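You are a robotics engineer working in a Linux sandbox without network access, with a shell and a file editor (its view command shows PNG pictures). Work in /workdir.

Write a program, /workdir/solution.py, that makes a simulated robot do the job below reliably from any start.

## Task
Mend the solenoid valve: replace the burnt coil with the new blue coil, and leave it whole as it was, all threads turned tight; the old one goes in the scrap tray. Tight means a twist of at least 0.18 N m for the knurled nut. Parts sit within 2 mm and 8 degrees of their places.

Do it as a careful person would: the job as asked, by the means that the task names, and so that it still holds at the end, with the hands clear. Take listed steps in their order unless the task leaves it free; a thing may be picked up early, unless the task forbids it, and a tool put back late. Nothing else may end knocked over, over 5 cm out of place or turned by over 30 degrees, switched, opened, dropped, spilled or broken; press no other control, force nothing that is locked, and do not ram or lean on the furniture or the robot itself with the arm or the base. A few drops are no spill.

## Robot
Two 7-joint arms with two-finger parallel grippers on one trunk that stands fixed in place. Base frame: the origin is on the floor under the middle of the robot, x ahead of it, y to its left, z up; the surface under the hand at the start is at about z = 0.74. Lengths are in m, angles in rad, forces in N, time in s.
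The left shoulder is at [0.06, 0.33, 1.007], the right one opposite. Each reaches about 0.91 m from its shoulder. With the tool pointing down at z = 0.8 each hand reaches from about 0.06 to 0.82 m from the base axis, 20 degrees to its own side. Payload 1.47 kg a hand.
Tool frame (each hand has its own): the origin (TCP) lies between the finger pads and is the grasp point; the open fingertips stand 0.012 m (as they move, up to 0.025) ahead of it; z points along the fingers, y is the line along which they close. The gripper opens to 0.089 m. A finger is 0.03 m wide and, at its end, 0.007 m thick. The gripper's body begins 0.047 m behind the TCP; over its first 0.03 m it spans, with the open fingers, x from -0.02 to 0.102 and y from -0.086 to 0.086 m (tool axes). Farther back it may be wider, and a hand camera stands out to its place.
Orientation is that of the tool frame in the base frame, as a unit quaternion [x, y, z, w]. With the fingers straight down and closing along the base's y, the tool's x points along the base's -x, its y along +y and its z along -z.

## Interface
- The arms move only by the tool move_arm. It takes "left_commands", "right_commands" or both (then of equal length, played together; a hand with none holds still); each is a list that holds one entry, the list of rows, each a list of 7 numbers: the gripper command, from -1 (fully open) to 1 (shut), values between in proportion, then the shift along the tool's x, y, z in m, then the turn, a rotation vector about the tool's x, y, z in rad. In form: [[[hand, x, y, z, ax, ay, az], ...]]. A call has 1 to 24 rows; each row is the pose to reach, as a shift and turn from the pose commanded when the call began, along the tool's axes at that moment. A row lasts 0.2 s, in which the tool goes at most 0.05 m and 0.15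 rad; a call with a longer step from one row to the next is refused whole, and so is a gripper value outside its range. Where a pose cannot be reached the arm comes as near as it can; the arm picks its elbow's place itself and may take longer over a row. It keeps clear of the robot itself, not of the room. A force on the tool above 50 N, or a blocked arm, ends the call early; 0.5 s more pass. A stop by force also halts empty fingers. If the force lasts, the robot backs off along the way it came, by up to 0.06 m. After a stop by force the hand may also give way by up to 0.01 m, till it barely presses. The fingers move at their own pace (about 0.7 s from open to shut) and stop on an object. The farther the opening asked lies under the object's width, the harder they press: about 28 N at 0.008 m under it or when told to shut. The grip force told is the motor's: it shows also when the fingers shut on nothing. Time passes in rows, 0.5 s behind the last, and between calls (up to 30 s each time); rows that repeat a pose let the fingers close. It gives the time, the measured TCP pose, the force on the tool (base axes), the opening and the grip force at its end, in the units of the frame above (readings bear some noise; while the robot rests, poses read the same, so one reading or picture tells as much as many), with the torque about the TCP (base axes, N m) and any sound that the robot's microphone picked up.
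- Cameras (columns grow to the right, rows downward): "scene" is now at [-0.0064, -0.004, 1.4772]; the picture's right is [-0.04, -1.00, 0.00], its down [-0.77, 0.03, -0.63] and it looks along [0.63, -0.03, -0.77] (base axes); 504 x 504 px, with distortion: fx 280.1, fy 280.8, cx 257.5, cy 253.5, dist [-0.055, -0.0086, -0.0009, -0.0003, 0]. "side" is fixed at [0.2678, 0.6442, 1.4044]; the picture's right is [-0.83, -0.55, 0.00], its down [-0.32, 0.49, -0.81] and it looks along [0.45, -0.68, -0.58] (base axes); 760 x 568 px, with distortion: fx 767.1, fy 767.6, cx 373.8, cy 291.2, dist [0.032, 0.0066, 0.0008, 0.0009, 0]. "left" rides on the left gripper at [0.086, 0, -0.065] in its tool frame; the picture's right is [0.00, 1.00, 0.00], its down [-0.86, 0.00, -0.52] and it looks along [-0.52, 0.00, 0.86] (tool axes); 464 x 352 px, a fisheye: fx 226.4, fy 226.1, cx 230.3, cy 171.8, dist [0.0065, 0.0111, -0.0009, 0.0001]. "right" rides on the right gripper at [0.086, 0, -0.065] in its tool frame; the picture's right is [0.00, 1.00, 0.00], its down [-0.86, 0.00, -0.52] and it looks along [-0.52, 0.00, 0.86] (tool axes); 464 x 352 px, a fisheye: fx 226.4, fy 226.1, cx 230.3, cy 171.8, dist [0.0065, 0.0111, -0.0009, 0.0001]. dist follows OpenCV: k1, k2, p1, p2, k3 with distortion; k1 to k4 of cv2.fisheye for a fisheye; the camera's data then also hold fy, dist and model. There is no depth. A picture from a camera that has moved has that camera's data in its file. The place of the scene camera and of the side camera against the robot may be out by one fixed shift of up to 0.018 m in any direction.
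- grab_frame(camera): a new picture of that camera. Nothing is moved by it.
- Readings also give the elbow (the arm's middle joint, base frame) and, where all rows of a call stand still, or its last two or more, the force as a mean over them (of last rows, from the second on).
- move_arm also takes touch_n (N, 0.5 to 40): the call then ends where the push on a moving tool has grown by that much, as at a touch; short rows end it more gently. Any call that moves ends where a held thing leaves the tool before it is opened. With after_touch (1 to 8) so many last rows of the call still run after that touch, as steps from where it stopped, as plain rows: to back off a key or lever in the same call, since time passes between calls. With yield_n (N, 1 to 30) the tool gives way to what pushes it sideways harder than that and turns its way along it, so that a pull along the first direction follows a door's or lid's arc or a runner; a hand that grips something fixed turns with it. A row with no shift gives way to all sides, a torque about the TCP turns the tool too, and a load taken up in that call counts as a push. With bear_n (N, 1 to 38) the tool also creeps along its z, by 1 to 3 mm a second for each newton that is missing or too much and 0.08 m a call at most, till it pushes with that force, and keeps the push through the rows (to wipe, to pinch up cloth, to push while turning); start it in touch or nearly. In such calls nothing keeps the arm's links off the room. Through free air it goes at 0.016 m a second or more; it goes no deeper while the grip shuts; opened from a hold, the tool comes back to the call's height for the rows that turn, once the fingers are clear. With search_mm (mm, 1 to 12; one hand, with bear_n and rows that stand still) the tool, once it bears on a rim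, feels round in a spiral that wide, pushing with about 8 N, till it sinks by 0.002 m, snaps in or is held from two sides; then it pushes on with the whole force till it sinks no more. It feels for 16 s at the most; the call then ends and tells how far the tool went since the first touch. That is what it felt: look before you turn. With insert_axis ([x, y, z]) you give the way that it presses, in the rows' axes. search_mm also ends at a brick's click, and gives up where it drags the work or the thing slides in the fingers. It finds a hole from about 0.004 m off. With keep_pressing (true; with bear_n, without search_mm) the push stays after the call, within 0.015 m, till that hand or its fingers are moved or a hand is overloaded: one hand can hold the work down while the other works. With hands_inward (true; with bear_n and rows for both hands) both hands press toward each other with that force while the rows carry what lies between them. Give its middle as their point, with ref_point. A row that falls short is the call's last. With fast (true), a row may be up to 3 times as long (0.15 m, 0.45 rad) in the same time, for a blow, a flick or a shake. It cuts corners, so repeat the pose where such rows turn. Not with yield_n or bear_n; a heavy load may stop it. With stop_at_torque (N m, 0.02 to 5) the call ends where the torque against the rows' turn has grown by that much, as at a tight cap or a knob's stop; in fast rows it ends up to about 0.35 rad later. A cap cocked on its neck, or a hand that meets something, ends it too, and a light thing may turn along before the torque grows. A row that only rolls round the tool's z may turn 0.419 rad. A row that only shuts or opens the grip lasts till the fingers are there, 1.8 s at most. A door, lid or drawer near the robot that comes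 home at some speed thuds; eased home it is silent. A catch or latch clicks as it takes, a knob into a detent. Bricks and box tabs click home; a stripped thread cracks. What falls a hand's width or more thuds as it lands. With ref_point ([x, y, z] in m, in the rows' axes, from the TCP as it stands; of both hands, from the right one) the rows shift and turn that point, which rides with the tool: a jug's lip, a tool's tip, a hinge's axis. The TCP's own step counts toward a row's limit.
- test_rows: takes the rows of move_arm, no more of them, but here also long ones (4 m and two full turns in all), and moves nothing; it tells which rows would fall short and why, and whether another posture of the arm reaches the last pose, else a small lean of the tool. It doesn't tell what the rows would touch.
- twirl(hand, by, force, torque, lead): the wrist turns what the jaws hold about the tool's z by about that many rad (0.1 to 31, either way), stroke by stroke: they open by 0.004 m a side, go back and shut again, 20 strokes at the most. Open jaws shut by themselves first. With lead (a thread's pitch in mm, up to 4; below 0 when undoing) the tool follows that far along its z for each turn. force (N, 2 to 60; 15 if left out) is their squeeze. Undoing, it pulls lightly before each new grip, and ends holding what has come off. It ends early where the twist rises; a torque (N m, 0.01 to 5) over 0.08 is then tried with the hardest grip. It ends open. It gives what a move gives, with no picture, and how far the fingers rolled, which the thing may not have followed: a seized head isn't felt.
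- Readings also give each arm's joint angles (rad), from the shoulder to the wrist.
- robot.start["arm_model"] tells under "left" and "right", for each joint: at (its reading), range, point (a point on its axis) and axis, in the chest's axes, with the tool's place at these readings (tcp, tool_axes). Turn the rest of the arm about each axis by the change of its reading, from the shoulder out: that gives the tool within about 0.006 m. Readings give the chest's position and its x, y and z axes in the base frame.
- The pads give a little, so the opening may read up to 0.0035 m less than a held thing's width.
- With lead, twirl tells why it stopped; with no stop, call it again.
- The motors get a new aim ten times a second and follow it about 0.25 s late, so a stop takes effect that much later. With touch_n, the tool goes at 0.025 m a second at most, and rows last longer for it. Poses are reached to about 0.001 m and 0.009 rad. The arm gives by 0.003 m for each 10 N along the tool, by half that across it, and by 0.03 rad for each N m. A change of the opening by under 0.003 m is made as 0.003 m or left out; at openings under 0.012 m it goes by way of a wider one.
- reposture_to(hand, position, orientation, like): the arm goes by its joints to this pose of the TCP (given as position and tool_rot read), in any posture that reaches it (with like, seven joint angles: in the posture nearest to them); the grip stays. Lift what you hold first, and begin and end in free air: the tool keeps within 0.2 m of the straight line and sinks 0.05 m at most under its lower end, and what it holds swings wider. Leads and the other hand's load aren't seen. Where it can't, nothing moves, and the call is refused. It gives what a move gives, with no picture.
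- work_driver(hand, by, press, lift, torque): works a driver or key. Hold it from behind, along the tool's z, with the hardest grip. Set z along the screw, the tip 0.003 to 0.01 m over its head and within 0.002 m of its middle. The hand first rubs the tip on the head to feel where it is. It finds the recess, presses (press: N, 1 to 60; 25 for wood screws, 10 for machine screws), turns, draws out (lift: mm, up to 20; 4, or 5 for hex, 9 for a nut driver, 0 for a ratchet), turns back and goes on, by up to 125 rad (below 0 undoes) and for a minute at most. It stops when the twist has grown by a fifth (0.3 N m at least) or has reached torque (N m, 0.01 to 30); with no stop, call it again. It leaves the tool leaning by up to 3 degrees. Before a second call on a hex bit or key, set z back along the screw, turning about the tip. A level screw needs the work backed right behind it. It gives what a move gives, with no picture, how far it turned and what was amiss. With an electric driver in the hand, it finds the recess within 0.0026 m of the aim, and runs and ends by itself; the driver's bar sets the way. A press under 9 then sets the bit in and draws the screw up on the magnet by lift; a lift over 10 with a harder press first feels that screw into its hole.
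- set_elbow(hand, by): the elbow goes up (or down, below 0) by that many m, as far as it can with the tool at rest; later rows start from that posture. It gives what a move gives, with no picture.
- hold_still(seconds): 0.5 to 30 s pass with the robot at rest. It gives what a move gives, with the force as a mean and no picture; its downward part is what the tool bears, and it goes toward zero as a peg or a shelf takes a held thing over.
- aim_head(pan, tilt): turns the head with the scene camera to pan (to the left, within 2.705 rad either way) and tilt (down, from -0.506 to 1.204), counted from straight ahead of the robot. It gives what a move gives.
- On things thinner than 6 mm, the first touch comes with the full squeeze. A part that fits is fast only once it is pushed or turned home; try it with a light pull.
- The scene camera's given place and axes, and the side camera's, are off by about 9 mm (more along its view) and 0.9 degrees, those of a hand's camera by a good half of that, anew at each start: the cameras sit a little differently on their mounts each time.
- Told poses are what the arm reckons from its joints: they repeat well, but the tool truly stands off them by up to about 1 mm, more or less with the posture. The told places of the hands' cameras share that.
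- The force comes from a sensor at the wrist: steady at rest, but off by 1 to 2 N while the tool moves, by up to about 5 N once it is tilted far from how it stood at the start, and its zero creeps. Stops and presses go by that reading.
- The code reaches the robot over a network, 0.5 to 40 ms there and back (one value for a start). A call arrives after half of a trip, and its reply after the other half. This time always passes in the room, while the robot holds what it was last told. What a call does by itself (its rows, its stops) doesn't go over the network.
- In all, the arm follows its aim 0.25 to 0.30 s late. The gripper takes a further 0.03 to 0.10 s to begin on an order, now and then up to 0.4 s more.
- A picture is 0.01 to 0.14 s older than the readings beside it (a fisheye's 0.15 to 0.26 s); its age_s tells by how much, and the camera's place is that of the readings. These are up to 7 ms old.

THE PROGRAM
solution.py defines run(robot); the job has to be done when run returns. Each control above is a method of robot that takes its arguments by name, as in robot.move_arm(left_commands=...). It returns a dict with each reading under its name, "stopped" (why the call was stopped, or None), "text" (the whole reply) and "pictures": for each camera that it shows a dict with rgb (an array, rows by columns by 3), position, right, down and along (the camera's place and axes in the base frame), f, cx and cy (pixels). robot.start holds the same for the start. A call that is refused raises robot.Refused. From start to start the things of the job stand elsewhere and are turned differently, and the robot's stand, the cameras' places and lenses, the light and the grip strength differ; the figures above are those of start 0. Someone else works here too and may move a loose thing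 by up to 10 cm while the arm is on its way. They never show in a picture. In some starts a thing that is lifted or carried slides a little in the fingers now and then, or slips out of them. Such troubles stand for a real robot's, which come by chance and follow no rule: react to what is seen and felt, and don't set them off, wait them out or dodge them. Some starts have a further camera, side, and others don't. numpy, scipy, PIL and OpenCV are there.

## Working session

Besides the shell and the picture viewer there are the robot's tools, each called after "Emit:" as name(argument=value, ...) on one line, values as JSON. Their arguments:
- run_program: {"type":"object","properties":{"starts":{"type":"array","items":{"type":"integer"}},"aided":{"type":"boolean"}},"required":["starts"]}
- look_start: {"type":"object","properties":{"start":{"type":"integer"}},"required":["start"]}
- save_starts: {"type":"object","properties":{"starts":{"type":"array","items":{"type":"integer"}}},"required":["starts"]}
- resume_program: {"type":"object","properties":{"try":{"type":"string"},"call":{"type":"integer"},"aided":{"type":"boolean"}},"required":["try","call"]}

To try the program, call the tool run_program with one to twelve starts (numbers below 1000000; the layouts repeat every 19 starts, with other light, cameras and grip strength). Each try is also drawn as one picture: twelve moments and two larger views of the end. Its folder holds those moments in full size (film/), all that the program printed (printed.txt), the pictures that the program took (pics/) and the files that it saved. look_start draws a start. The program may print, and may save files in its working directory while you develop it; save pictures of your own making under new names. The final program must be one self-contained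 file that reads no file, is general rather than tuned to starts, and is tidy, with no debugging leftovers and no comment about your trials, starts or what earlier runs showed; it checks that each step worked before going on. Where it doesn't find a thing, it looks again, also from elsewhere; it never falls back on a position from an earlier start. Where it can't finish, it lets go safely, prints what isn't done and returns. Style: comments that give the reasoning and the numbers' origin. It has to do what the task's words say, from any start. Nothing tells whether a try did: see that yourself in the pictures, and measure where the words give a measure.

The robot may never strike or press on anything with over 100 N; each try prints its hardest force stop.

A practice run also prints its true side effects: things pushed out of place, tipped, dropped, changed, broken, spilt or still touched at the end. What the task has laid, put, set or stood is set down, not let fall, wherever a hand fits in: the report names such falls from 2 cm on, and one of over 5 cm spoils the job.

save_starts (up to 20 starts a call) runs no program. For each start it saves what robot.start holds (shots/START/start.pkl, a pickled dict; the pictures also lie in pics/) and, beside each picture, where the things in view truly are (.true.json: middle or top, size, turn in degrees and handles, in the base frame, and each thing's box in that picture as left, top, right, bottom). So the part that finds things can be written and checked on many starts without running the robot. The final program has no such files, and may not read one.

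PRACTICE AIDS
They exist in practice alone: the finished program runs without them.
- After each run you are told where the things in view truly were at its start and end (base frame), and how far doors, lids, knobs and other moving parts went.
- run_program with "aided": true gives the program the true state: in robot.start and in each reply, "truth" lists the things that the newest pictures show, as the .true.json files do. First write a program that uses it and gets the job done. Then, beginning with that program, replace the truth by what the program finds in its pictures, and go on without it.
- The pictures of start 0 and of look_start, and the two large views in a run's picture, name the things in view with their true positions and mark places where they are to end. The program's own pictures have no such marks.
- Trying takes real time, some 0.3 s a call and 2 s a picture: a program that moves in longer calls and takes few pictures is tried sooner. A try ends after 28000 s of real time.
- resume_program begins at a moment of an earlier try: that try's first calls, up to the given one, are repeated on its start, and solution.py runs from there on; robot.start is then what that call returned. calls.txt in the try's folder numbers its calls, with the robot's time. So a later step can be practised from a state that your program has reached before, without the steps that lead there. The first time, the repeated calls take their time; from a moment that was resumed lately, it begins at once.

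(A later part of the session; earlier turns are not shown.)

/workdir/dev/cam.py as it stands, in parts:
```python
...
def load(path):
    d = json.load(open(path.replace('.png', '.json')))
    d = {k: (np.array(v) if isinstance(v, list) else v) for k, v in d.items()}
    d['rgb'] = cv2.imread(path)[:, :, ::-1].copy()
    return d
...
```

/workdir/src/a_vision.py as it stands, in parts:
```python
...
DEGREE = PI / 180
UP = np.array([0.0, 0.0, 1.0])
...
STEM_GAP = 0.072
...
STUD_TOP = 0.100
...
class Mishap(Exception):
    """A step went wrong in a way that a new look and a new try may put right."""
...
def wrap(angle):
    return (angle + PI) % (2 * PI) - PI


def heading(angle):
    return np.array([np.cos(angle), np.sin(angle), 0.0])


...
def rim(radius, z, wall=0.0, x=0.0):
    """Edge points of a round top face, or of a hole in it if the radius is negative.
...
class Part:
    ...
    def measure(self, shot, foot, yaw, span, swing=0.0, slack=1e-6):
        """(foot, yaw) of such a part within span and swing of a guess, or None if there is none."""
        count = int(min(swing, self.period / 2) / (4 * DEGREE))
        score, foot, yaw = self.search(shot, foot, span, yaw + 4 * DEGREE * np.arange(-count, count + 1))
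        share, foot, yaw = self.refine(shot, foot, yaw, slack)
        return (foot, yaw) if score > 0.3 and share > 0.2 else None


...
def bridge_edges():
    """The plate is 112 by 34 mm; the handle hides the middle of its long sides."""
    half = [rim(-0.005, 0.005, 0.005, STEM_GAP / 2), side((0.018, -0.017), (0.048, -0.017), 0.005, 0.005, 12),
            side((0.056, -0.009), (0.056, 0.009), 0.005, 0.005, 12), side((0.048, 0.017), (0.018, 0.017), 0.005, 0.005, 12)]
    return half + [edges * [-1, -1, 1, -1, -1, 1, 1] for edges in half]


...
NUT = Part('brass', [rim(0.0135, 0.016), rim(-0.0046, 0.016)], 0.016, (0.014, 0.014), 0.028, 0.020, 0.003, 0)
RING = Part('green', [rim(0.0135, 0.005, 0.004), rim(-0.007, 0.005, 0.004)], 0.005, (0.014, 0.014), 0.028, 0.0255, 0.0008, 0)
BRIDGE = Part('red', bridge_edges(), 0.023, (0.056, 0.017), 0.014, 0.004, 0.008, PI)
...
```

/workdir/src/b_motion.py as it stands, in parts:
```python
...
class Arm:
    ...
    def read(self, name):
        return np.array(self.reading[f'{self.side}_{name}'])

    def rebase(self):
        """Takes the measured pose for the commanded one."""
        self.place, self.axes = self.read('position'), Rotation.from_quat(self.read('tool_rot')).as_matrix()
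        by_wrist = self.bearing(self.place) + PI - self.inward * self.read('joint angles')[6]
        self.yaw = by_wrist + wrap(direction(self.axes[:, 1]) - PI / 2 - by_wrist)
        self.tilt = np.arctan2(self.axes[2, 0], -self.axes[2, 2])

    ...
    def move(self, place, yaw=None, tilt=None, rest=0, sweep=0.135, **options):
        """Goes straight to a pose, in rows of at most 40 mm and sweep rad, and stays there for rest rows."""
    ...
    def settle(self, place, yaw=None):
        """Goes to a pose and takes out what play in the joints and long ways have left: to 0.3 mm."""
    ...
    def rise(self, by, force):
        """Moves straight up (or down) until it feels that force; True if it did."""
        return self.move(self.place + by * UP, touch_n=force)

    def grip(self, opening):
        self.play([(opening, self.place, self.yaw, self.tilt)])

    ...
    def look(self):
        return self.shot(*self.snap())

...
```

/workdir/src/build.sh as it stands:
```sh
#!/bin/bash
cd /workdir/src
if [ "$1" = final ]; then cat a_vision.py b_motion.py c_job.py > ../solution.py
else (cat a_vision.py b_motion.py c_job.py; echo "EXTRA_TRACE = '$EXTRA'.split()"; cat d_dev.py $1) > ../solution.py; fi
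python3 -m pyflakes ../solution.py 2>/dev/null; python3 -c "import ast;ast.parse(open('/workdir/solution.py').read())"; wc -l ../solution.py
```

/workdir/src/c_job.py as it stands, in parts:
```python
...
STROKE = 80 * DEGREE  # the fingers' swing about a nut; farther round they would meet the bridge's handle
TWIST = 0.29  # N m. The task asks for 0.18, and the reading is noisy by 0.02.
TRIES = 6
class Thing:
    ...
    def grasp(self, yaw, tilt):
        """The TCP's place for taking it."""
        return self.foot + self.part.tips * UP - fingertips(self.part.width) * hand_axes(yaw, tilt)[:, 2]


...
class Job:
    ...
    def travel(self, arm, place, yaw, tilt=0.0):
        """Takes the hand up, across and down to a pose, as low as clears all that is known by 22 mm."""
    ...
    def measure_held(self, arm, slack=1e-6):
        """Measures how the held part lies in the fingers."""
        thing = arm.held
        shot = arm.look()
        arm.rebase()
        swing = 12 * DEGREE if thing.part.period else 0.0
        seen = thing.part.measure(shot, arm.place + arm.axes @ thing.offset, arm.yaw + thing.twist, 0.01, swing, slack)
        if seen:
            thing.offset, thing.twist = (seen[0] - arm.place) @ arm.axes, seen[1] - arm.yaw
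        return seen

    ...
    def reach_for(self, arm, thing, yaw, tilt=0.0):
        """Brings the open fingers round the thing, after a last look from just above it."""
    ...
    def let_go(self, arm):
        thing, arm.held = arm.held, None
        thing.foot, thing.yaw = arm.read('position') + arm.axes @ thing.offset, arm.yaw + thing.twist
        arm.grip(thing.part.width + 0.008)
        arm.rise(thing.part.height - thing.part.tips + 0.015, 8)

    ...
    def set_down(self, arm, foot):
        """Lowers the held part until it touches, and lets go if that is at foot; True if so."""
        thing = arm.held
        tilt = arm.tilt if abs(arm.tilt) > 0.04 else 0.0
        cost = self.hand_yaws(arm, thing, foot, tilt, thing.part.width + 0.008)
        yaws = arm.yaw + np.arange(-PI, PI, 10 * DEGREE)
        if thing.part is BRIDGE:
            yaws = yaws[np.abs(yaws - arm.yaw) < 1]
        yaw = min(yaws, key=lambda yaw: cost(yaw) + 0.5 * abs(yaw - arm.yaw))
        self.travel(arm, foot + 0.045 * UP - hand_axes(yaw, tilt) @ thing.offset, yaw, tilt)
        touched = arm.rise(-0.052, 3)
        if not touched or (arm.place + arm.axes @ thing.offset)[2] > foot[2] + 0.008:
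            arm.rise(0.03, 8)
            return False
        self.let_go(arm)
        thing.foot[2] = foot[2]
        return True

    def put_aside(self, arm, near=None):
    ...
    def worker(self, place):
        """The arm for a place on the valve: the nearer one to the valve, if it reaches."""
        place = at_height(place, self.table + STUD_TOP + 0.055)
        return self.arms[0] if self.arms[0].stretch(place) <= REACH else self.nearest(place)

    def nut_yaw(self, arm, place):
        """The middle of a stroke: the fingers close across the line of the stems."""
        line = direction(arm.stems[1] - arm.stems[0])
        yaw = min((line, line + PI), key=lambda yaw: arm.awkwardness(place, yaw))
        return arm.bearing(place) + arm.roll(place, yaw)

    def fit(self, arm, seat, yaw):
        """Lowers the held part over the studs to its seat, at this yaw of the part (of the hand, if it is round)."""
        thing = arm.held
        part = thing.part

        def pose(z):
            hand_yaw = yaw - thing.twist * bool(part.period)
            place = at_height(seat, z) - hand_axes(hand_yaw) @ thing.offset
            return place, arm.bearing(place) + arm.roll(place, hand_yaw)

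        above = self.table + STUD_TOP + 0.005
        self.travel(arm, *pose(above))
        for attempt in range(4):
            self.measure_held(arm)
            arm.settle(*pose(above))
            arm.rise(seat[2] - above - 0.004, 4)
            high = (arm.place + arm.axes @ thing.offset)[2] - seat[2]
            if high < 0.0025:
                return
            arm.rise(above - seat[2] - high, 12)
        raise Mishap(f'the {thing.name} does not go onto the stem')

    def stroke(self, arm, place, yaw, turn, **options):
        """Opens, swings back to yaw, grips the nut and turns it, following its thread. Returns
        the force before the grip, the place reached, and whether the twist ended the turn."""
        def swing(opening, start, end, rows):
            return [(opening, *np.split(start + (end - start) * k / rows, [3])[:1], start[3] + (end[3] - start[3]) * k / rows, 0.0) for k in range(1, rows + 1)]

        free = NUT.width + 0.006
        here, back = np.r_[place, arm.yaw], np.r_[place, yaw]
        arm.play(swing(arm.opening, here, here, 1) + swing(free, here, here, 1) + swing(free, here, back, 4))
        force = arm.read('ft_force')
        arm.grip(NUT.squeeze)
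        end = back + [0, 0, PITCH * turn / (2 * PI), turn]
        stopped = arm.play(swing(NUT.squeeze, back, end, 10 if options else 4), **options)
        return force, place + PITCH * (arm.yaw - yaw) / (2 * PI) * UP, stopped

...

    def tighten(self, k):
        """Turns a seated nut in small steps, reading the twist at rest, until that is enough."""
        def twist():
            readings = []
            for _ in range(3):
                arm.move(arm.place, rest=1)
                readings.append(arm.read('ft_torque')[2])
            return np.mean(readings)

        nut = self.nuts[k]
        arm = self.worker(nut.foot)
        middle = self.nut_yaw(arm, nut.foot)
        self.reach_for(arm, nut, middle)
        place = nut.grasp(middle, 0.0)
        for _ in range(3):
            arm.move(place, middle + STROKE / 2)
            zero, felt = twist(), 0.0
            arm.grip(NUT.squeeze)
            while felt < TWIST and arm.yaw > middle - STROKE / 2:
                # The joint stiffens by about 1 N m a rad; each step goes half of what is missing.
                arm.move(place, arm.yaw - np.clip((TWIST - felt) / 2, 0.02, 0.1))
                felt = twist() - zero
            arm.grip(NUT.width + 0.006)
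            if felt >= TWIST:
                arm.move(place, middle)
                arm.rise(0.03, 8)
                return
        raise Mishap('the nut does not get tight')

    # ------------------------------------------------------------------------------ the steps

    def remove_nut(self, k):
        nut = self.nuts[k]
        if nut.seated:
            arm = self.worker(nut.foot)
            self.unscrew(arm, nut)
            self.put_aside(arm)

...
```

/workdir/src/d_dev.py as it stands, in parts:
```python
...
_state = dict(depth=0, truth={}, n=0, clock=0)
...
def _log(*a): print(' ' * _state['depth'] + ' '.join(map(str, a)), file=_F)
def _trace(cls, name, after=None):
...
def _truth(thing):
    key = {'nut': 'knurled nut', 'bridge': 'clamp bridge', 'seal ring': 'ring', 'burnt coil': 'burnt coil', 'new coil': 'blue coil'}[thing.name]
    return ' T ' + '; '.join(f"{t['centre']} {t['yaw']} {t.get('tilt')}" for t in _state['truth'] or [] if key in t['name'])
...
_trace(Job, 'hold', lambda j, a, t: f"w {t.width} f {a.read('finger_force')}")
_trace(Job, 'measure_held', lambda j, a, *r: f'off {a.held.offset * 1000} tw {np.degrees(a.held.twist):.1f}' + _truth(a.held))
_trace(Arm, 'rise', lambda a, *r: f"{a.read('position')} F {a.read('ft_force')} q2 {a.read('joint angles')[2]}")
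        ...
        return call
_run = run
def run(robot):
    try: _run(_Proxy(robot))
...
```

View /tmp/s1.png

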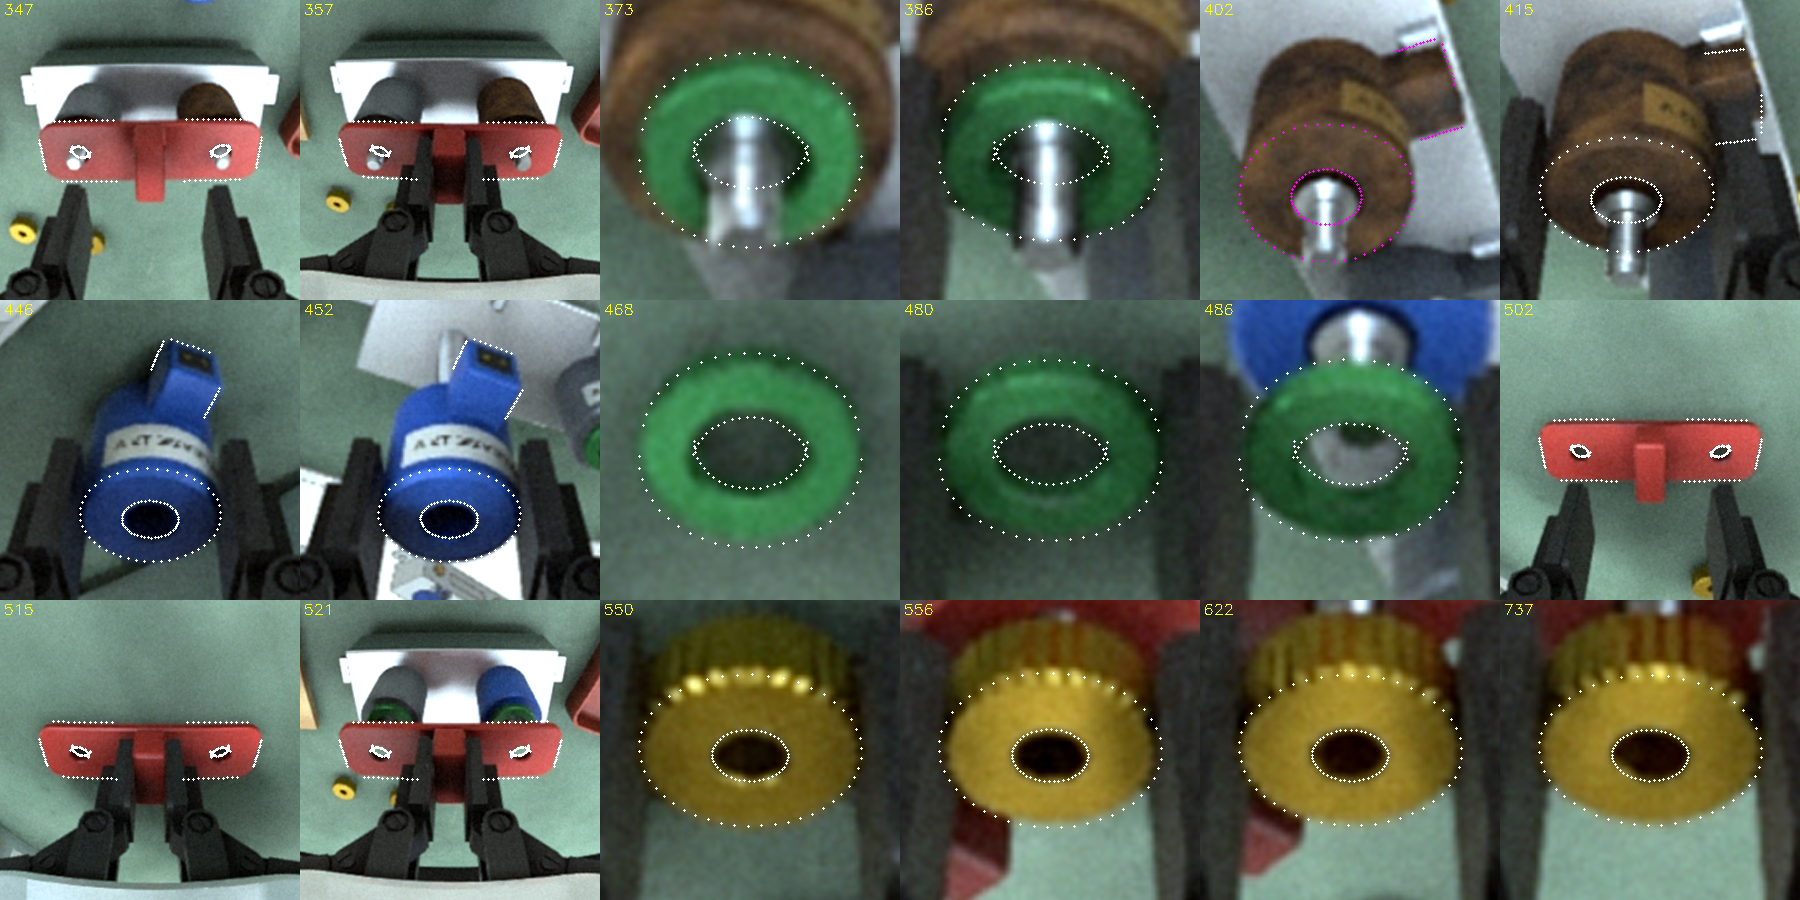

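```bash
cd /workdir/src; python3 - <<'E'
s=open('c_job.py').read()
i=s.index("    def tighten(self, k):"); j=s.index("    # ------------------------------------------------------------------------------ the steps")
s=s[:i]+'''    def tighten(self, k):
        """Turns a seated nut in small steps, reading the twist at rest, until that is enough.

        The pads slip on the knurl not far above TWIST. When they do, the nut is gripped anew.
        """
        def twist(count):
            readings = []
            for _ in range(count):
                arm.move(arm.place, rest=1)
                readings.append(arm.read('ft_torque')[2])
            return np.mean(readings)

        nut = self.nuts[k]
        arm = self.worker(nut.foot)
        middle = self.nut_yaw(arm, nut.foot)
        self.reach_for(arm, nut, middle)
        place, most = nut.grasp(middle, 0.0), 0.0
        for grips in range(1, 13):
            arm.move(place, middle + STROKE / 2 - 0.05 * (grips % 4))  # a new grip meets other teeth
            zero, felt, idle = twist(5), 0.0, 0
            arm.grip(NUT.squeeze)
            while most < TWIST and idle < 10 and arm.yaw > middle - STROKE / 2:
                # A seated nut stiffens by about 1 N m a rad.
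                arm.move(place, arm.yaw - (0.03 if max(most, felt) > 0.12 else 0.08), rest=1)
                felt = arm.read('ft_torque')[2] - zero
                if felt > max(most, LEAST_TWIST - 0.04):
                    felt = twist(4) - zero
                    most, idle = max(most, felt), idle * (felt < most + 0.01)
                idle += most > 0
            arm.grip(NUT.width + 0.006)
            if most >= TWIST or most >= LEAST_TWIST and grips >= 3:
                arm.move(place, middle)
                arm.rise(0.03, 8)
                return most
        raise Mishap('the nut does not get tight')

'''+s[j:]
s=s.replace("TWIST = 0.29  # N m. The task asks for 0.18, and the reading is noisy by 0.02.","TWIST, LEAST_TWIST = 0.26, 0.22  # N m. The task asks for 0.18; a mean of readings is good to 0.015.")
i=s.index("        above = self.table + STUD_TOP + 0.005"); j=s.index("    def stroke(")
s=s[:i]+'''        above = self.table + STUD_TOP + 0.015  # room for a part that has slid down in the fingers
        self.travel(arm, *pose(above))
        for attempt in range(4):
            self.measure_held(arm, 0.004)
            arm.settle(*pose(above - 0.01))
            arm.rise(seat[2] - above + 0.004, 4)
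            high = (arm.place + arm.axes @ thing.offset)[2] - seat[2]
            if high < 0.003:
                return
            self.measure_held(arm, 0.004)
            arm.rise(above - seat[2] - high, 12)
        raise Mishap(f'the {thing.name} does not go onto the stem')

'''+s[j:]
s=s.replace("""        self.let_go(arm)
        thing.foot, thing.seated = seat, True
""","""        self.let_go(arm)
        thing.part.measure(arm.look(), seat, thing.yaw, 0.008, 8 * DEGREE)
        thing.foot, thing.seated = seat, True
""")
s=s.replace("""        thing = arm.held
        tilt = arm.tilt if abs(arm.tilt) > 0.04 else 0.0
        cost =""","""        thing = arm.held
        tilt = arm.tilt if abs(arm.tilt) > 0.04 else 0.0
        cost =""").replace("""        touched = arm.rise(-0.052, 3)
        if not touched or (arm.place + arm.axes @ thing.offset)[2] > foot[2] + 0.008:""","""        self.measure_held(arm, 0.004)
        touched = arm.rise(-0.055, 3)
        if not touched or (arm.place + arm.axes @ thing.offset)[2] > foot[2] + 0.012:""")
open('c_job.py','w').write(s)
s=open('a_vision.py').read()
s=s.replace("rim(-0.005, 0.005, 0.005, STEM_GAP / 2)","rim(-0.005, 0.005, x=STEM_GAP / 2)").replace("rim(-0.007, 0.005, 0.004)","rim(-0.007, 0.005)")
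open('a_vision.py','w').write(s)
s=open('d_dev.py').read()
s=s.replace("_trace(Job, 'measure_held', lambda j, a, *r: f'off {a.held.offset * 1000} tw {np.degrees(a.held.twist):.1f}' + _truth(a.held))","""def _trueoff(a):
    t = a.held
    key = {'nut': 'knurled nut', 'bridge': 'clamp bridge', 'seal ring': 'ring', 'burnt coil': 'burnt coil', 'new coil': 'blue coil'}[t.name]
    c = [x for x in _state['truth'] or [] if key in x['name']]
    if not c: return ''
    x = min(c, key=lambda x: np.linalg.norm(np.array(x['centre']) - a.place))
    f = np.array(x['centre']) - t.part.height / 2 * UP - ('coil' in key) * 0.0065 * heading(np.radians(x['yaw'] - 90))
    return f" TRUE {np.round((f - a.place) @ a.axes * 1000, 1)} yaw {wrap(np.radians(x['yaw'] - 90 * ('coil' in key)) - a.yaw) / DEGREE:.1f} tilt {x['tilt']}"
_trace(Job, 'measure_held', lambda j, a, *r: f'HELD {a.held.name} {np.round(a.held.offset * 1000, 1)} tw {wrap(a.held.twist) / DEGREE:.1f}' + _trueoff(a))""")
s=s.replace("_run = run\n","""_attempt = Job.attempt
def _a(self, step, *a):
    robot = self.robot
    for o in (self, *self.arms): o.robot = None
    state = dict(self.__dict__)
    import copyreg, io
    class P(pickle.Pickler):
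        def reducer_override(s, o):
            if isinstance(o, Part): return eval, ([k for k, v in globals().items() if v is o][0],)
            return NotImplemented
    def plain(o):
        if isinstance(o, (Arm, Thing)): return (type(o).__name__, {k: plain(v) for k, v in o.__dict__.items() if k != 'reading'})
        if isinstance(o, Part): return ('Part', [k for k, v in globals().items() if v is o][0])
        if isinstance(o, list): return [plain(x) for x in o]
        return o
    _state['step'] = _state.get('step', -1) + 1
    if hasattr(self, 'new_coil') and not any(a.held for a in self.arms):
        pickle.dump(dict(step=_state['step'], state={k: plain(v) for k, v in state.items()}), open(f"state_{_state['n']}.pkl", 'wb'))
    for o in (self, *self.arms): o.robot = robot
    _log('STEP', _state['step'], 'at call', _state['n'])
    return _attempt(self, step, *a)
Job.attempt = _a
def _resume(path):
    saved = pickle.load(open(path, 'rb'))
    def init(self, robot):
        def full(o):
            if isinstance(o, list): return [full(x) for x in o]
            if isinstance(o, tuple) and isinstance(o[0], str):
                if o[0] == 'Part': return globals()[o[1]]
                x = object.__new__(globals()[o[0]]); x.__dict__.update({k: full(v) for k, v in o[1].items()}); return x
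            return o
        self.__dict__.update({k: full(v) for k, v in saved['state'].items()})
        self.things = [*self.nuts, self.bridge, self.ring, self.old_coil, self.new_coil]
        self.robot = robot
        reading = robot.hold_still(seconds=0.5)
        for a in self.arms: a.robot, a.reading = robot, reading; a.rebase()
    Job.__init__ = init
    steps = Job.steps
    Job.steps = lambda self: steps(self)[saved['step']:]
    _state['step'] = saved['step'] - 1
_run = run
""")
s=s.replace("    import copyreg, io\n    class P(pickle.Pickler):\n        def reducer_override(s, o):\n            if isinstance(o, Part): return eval, ([k for k, v in globals().items() if v is o][0],)\n            return NotImplemented\n","")
open('d_dev.py','w').write(s)
E
./build.sh
```

```text
1252 ../solution.py
```

Emit:
run_program(starts=[1,2,3,6,9,10], aided=true)

```text
start 1: the program ran to its end; ended at 578 s after 453 calls; force stops 0; side effects: none; picture: runs/022_start1/film.png
truly, at the start (base frame, m): grey coil middle [0.62, 0.201, 0.801], turned -90.0 degrees; blue coil middle [0.687, 0.003, 0.761], turned -109.0 degrees; clamp bridge middle [0.627, 0.165, 0.838], turned -90.0 degrees; knurled nut middle [0.627, 0.201, 0.84], turned -90.0 degrees; knurled nut middle [0.627, 0.129, 0.84], turned -90.0 degrees; burnt coil middle [0.62, 0.129, 0.801], turned -90.0 degrees; scrap tray inside top [0.561, -0.16, 0.744], turned -83.0 degrees; scrap tray middle [0.561, -0.16, 0.755], turned -83.0 degrees
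truly, at the end (base frame, m): grey coil middle [0.62, 0.201, 0.801], turned -90.0 degrees; blue coil middle [0.687, 0.003, 0.761], turned -109.0 degrees; seal ring middle [0.627, 0.201, 0.824], turned -90.0 degrees; seal ring middle [0.627, 0.129, 0.824], turned -90.0 degrees; clamp bridge middle [0.449, 0.001, 0.751], turned 140.0 degrees; knurled nut middle [0.48, 0.278, 0.748], turned -57.0 degrees; knurled nut middle [0.465, 0.213, 0.748], turned -137.0 degrees; burnt coil middle [0.62, 0.129, 0.801], turned -90.0 degrees; scrap tray inside top [0.561, -0.16, 0.744], turned -83.0 degrees; ribbed parts board middle [0.627, 0.395, 0.75], turned -90.0 degrees; scrap tray middle [0.561, -0.16, 0.755], turned -83.0 degrees
Stopped, because the bridge is out of reach. Not done: take off the bridge; take off the seal ring; put the burnt coil in the scrap tray; fit the new coil; fit the seal ring; fit the bridge; screw on the first nut; screw on the second nut; tighten the first nut; tighten the second nut.

start 2: the program ran to its end; ended at 1624 s after 1236 calls; force stops 1, the hardest at 50 N; side effects: none; picture: runs/022_start2/film.png
truly, at the start (base frame, m): grey coil middle [0.67, 0.051, 0.801], turned -90.0 degrees; blue coil middle [0.701, -0.168, 0.761], turned 50.0 degrees; clamp bridge middle [0.677, 0.015, 0.838], turned -90.0 degrees; knurled nut middle [0.677, 0.051, 0.84], turned -90.0 degrees; knurled nut middle [0.677, -0.021, 0.84], turned -90.0 degrees; burnt coil middle [0.67, -0.021, 0.801], turned -90.0 degrees; scrap tray inside top [0.568, -0.242, 0.744], turned -89.0 degrees; ribbed parts board middle [0.677, 0.245, 0.75], turned -90.0 degrees; scrap tray middle [0.568, -0.242, 0.755], turned -89.0 degrees
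truly, at the end (base frame, m): grey coil middle [0.67, 0.051, 0.801], turned -90.0 degrees; blue coil middle [0.67, -0.021, 0.801], turned -91.0 degrees; clamp bridge middle [0.677, 0.015, 0.838], turned -89.0 degrees; knurled nut middle [0.677, 0.051, 0.84], turned -14.0 degrees; knurled nut middle [0.677, -0.021, 0.84], turned -113.0 degrees; burnt coil middle [0.562, -0.24, 0.765], turned -110.0 degrees; scrap tray inside top [0.568, -0.242, 0.744], turned -89.0 degrees; scrap tray middle [0.568, -0.242, 0.755], turned -89.0 degrees; ribbed parts board middle [0.677, 0.245, 0.75], turned -90.0 degrees
Trying again: the new coil does not go onto the stem.
Trying again: the new coil does not go onto the stem.
Trying again: the new coil slipped out of the fingers.
Trying again: the new coil does not go onto the stem.
Trying again: the new coil does not go onto the stem.
Trying again: the nut slipped out of the fingers.
Trying again: the nut slipped out of the fingers.
Trying again: the nut slipped out of the fingers.
Trying again: the nut does not go onto the stem.
Trying again: the left arm was stopped: stopped in row 2 (left hand): the force on the tool passed its limit at 50 N (the readings are from after the stop); the commanded pose is now the measured one.
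Stopped, because the nut is out of reach. Not done: screw on the second nut; tighten the first nut; tighten the second nut.

start 3: the program ran to its end; ended at 89 s after 72 calls; force stops 0; side effects: none; picture: runs/022_start3/film.png
truly, at the start (base frame, m): grey coil middle [0.57, 0.101, 0.801], turned -90.0 degrees; blue coil middle [0.447, 0.031, 0.761], turned 175.0 degrees; clamp bridge middle [0.577, 0.065, 0.838], turned -90.0 degrees; knurled nut middle [0.577, 0.101, 0.84], turned -90.0 degrees; knurled nut middle [0.577, 0.029, 0.84], turned -90.0 degrees; burnt coil middle [0.57, 0.029, 0.801], turned -90.0 degrees; scrap tray inside top [0.581, -0.215, 0.744], turned -97.0 degrees; ribbed parts board middle [0.577, 0.295, 0.75], turned -90.0 degrees; scrap tray middle [0.581, -0.215, 0.755], turned -97.0 degrees
truly, at the end (base frame, m): grey coil middle [0.57, 0.101, 0.801], turned -90.0 degrees; blue coil middle [0.447, 0.031, 0.761], turned 175.0 degrees; clamp bridge middle [0.577, 0.065, 0.838], turned -90.0 degrees; knurled nut middle [0.577, 0.101, 0.84], turned -90.0 degrees; knurled nut middle [0.577, 0.029, 0.84], turned -90.0 degrees; burnt coil middle [0.57, 0.029, 0.801], turned -90.0 degrees; scrap tray inside top [0.581, -0.215, 0.744], turned -97.0 degrees; ribbed parts board middle [0.577, 0.295, 0.75], turned -90.0 degrees; scrap tray middle [0.581, -0.215, 0.755], turned -97.0 degrees
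Stopped, because no burnt coil was seen on the valve. Not done: find the valve; find the scrap tray; find the new coil; take off the first nut; take off the second nut; take off the bridge; take off the seal ring; put the burnt coil in the scrap tray; fit the new coil; fit the seal ring; fit the bridge; screw on the first nut; screw on the second nut; tighten the first nut; tighten the second nut.

start 6: the program ran to its end; ended at 2480 s after 2137 calls; force stops 0; side effects: none; picture: runs/022_start6/film.png
truly, at the start (base frame, m): grey coil middle [0.67, 0.251, 0.801], turned -90.0 degrees; blue coil middle [0.765, 0.158, 0.761], turned 64.0 degrees; clamp bridge middle [0.677, 0.215, 0.838], turned -90.0 degrees; knurled nut middle [0.677, 0.251, 0.84], turned -90.0 degrees; knurled nut middle [0.677, 0.179, 0.84], turned -90.0 degrees; burnt coil middle [0.67, 0.179, 0.801], turned -90.0 degrees; scrap tray inside top [0.619, -0.003, 0.744], turned -88.0 degrees; scrap tray middle [0.619, -0.003, 0.755], turned -88.0 degrees
truly, at the end (base frame, m): grey coil middle [0.67, 0.251, 0.801], turned -90.0 degrees; blue coil middle [0.671, 0.179, 0.801], turned -90.0 degrees; clamp bridge middle [0.678, 0.215, 0.838], turned -90.0 degrees; knurled nut middle [0.677, 0.251, 0.84], turned -36.0 degrees; knurled nut middle [0.677, 0.179, 0.84], turned -122.0 degrees; burnt coil middle [0.613, -0.002, 0.765], turned -100.0 degrees; scrap tray inside top [0.619, -0.003, 0.744], turned -88.0 degrees; ribbed parts board middle [0.677, 0.445, 0.75], turned -90.0 degrees
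Trying again: the nut does not get tight.
The valve is mended.

start 9: the program ran to its end; ended at 525 s after 376 calls; force stops 0; side effects: none; picture: runs/022_start9/film.png
truly, at the start (base frame, m): grey coil middle [0.62, 0.201, 0.801], turned -90.0 degrees; blue coil middle [0.504, 0.099, 0.761], turned -88.0 degrees; clamp bridge middle [0.627, 0.165, 0.838], turned -90.0 degrees; knurled nut middle [0.627, 0.201, 0.84], turned -90.0 degrees; knurled nut middle [0.627, 0.129, 0.84], turned -90.0 degrees; burnt coil middle [0.62, 0.129, 0.801], turned -90.0 degrees; scrap tray inside top [0.627, -0.179, 0.744], turned -83.0 degrees; scrap tray middle [0.627, -0.179, 0.755], turned -83.0 degrees; ribbed parts board middle [0.627, 0.395, 0.75], turned -90.0 degrees
truly, at the end (base frame, m): grey coil middle [0.62, 0.201, 0.801], turned -90.0 degrees; blue coil middle [0.504, 0.099, 0.761], turned -88.0 degrees; clamp bridge middle [0.55, 0.268, 0.751], turned -74.0 degrees; knurled nut middle [0.477, 0.278, 0.748], turned -56.0 degrees; knurled nut middle [0.461, 0.213, 0.748], turned -130.0 degrees; burnt coil middle [0.62, 0.129, 0.801], turned -90.0 degrees; scrap tray inside top [0.627, -0.179, 0.744], turned -83.0 degrees; ribbed parts board middle [0.627, 0.395, 0.75], turned -90.0 degrees; scrap tray middle [0.627, -0.179, 0.755], turned -83.0 degrees
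Trying again: the bridge slipped out of the fingers.
Stopped, because the seal ring is out of reach. Not done: take off the seal ring; put the burnt coil in the scrap tray; fit the new coil; fit the seal ring; fit the bridge; screw on the first nut; screw on the second nut; tighten the first nut; tighten the second nut.

start 10: the program ran to its end; ended at 480 s after 351 calls; force stops 0; side effects: none; picture: runs/022_start10/film.png
truly, at the start (base frame, m): grey coil middle [0.57, 0.151, 0.801], turned -90.0 degrees; blue coil middle [0.643, 0.084, 0.761], turned -20.0 degrees; clamp bridge middle [0.577, 0.115, 0.838], turned -90.0 degrees; knurled nut middle [0.577, 0.151, 0.84], turned -90.0 degrees; knurled nut middle [0.577, 0.079, 0.84], turned -90.0 degrees; burnt coil middle [0.57, 0.079, 0.801], turned -90.0 degrees; scrap tray inside top [0.606, -0.18, 0.744], turned 144.0 degrees; scrap tray middle [0.606, -0.18, 0.755], turned 144.0 degrees
truly, at the end (base frame, m): grey coil middle [0.57, 0.151, 0.801], turned -90.0 degrees; blue coil middle [0.643, 0.084, 0.761], turned -20.0 degrees; seal ring middle [0.577, 0.151, 0.824], turned -90.0 degrees; clamp bridge middle [0.577, 0.114, 0.838], turned -89.0 degrees; knurled nut middle [0.42, 0.179, 0.748], turned -74.0 degrees; knurled nut middle [0.571, 0.232, 0.748], turned -87.0 degrees; burnt coil middle [0.57, 0.079, 0.801], turned -90.0 degrees; scrap tray inside top [0.606, -0.18, 0.744], turned 144.0 degrees; ribbed parts board middle [0.577, 0.345, 0.75], turned -90.0 degrees; scrap tray middle [0.606, -0.18, 0.755], turned 144.0 degrees
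Trying again: the nut slipped out of the fingers.
Stopped, because the bridge is out of reach. Not done: take off the bridge; take off the seal ring; put the burnt coil in the scrap tray; fit the new coil; fit the seal ring; fit the bridge; screw on the first nut; screw on the second nut; tighten the first nut; tighten the second nut.
```

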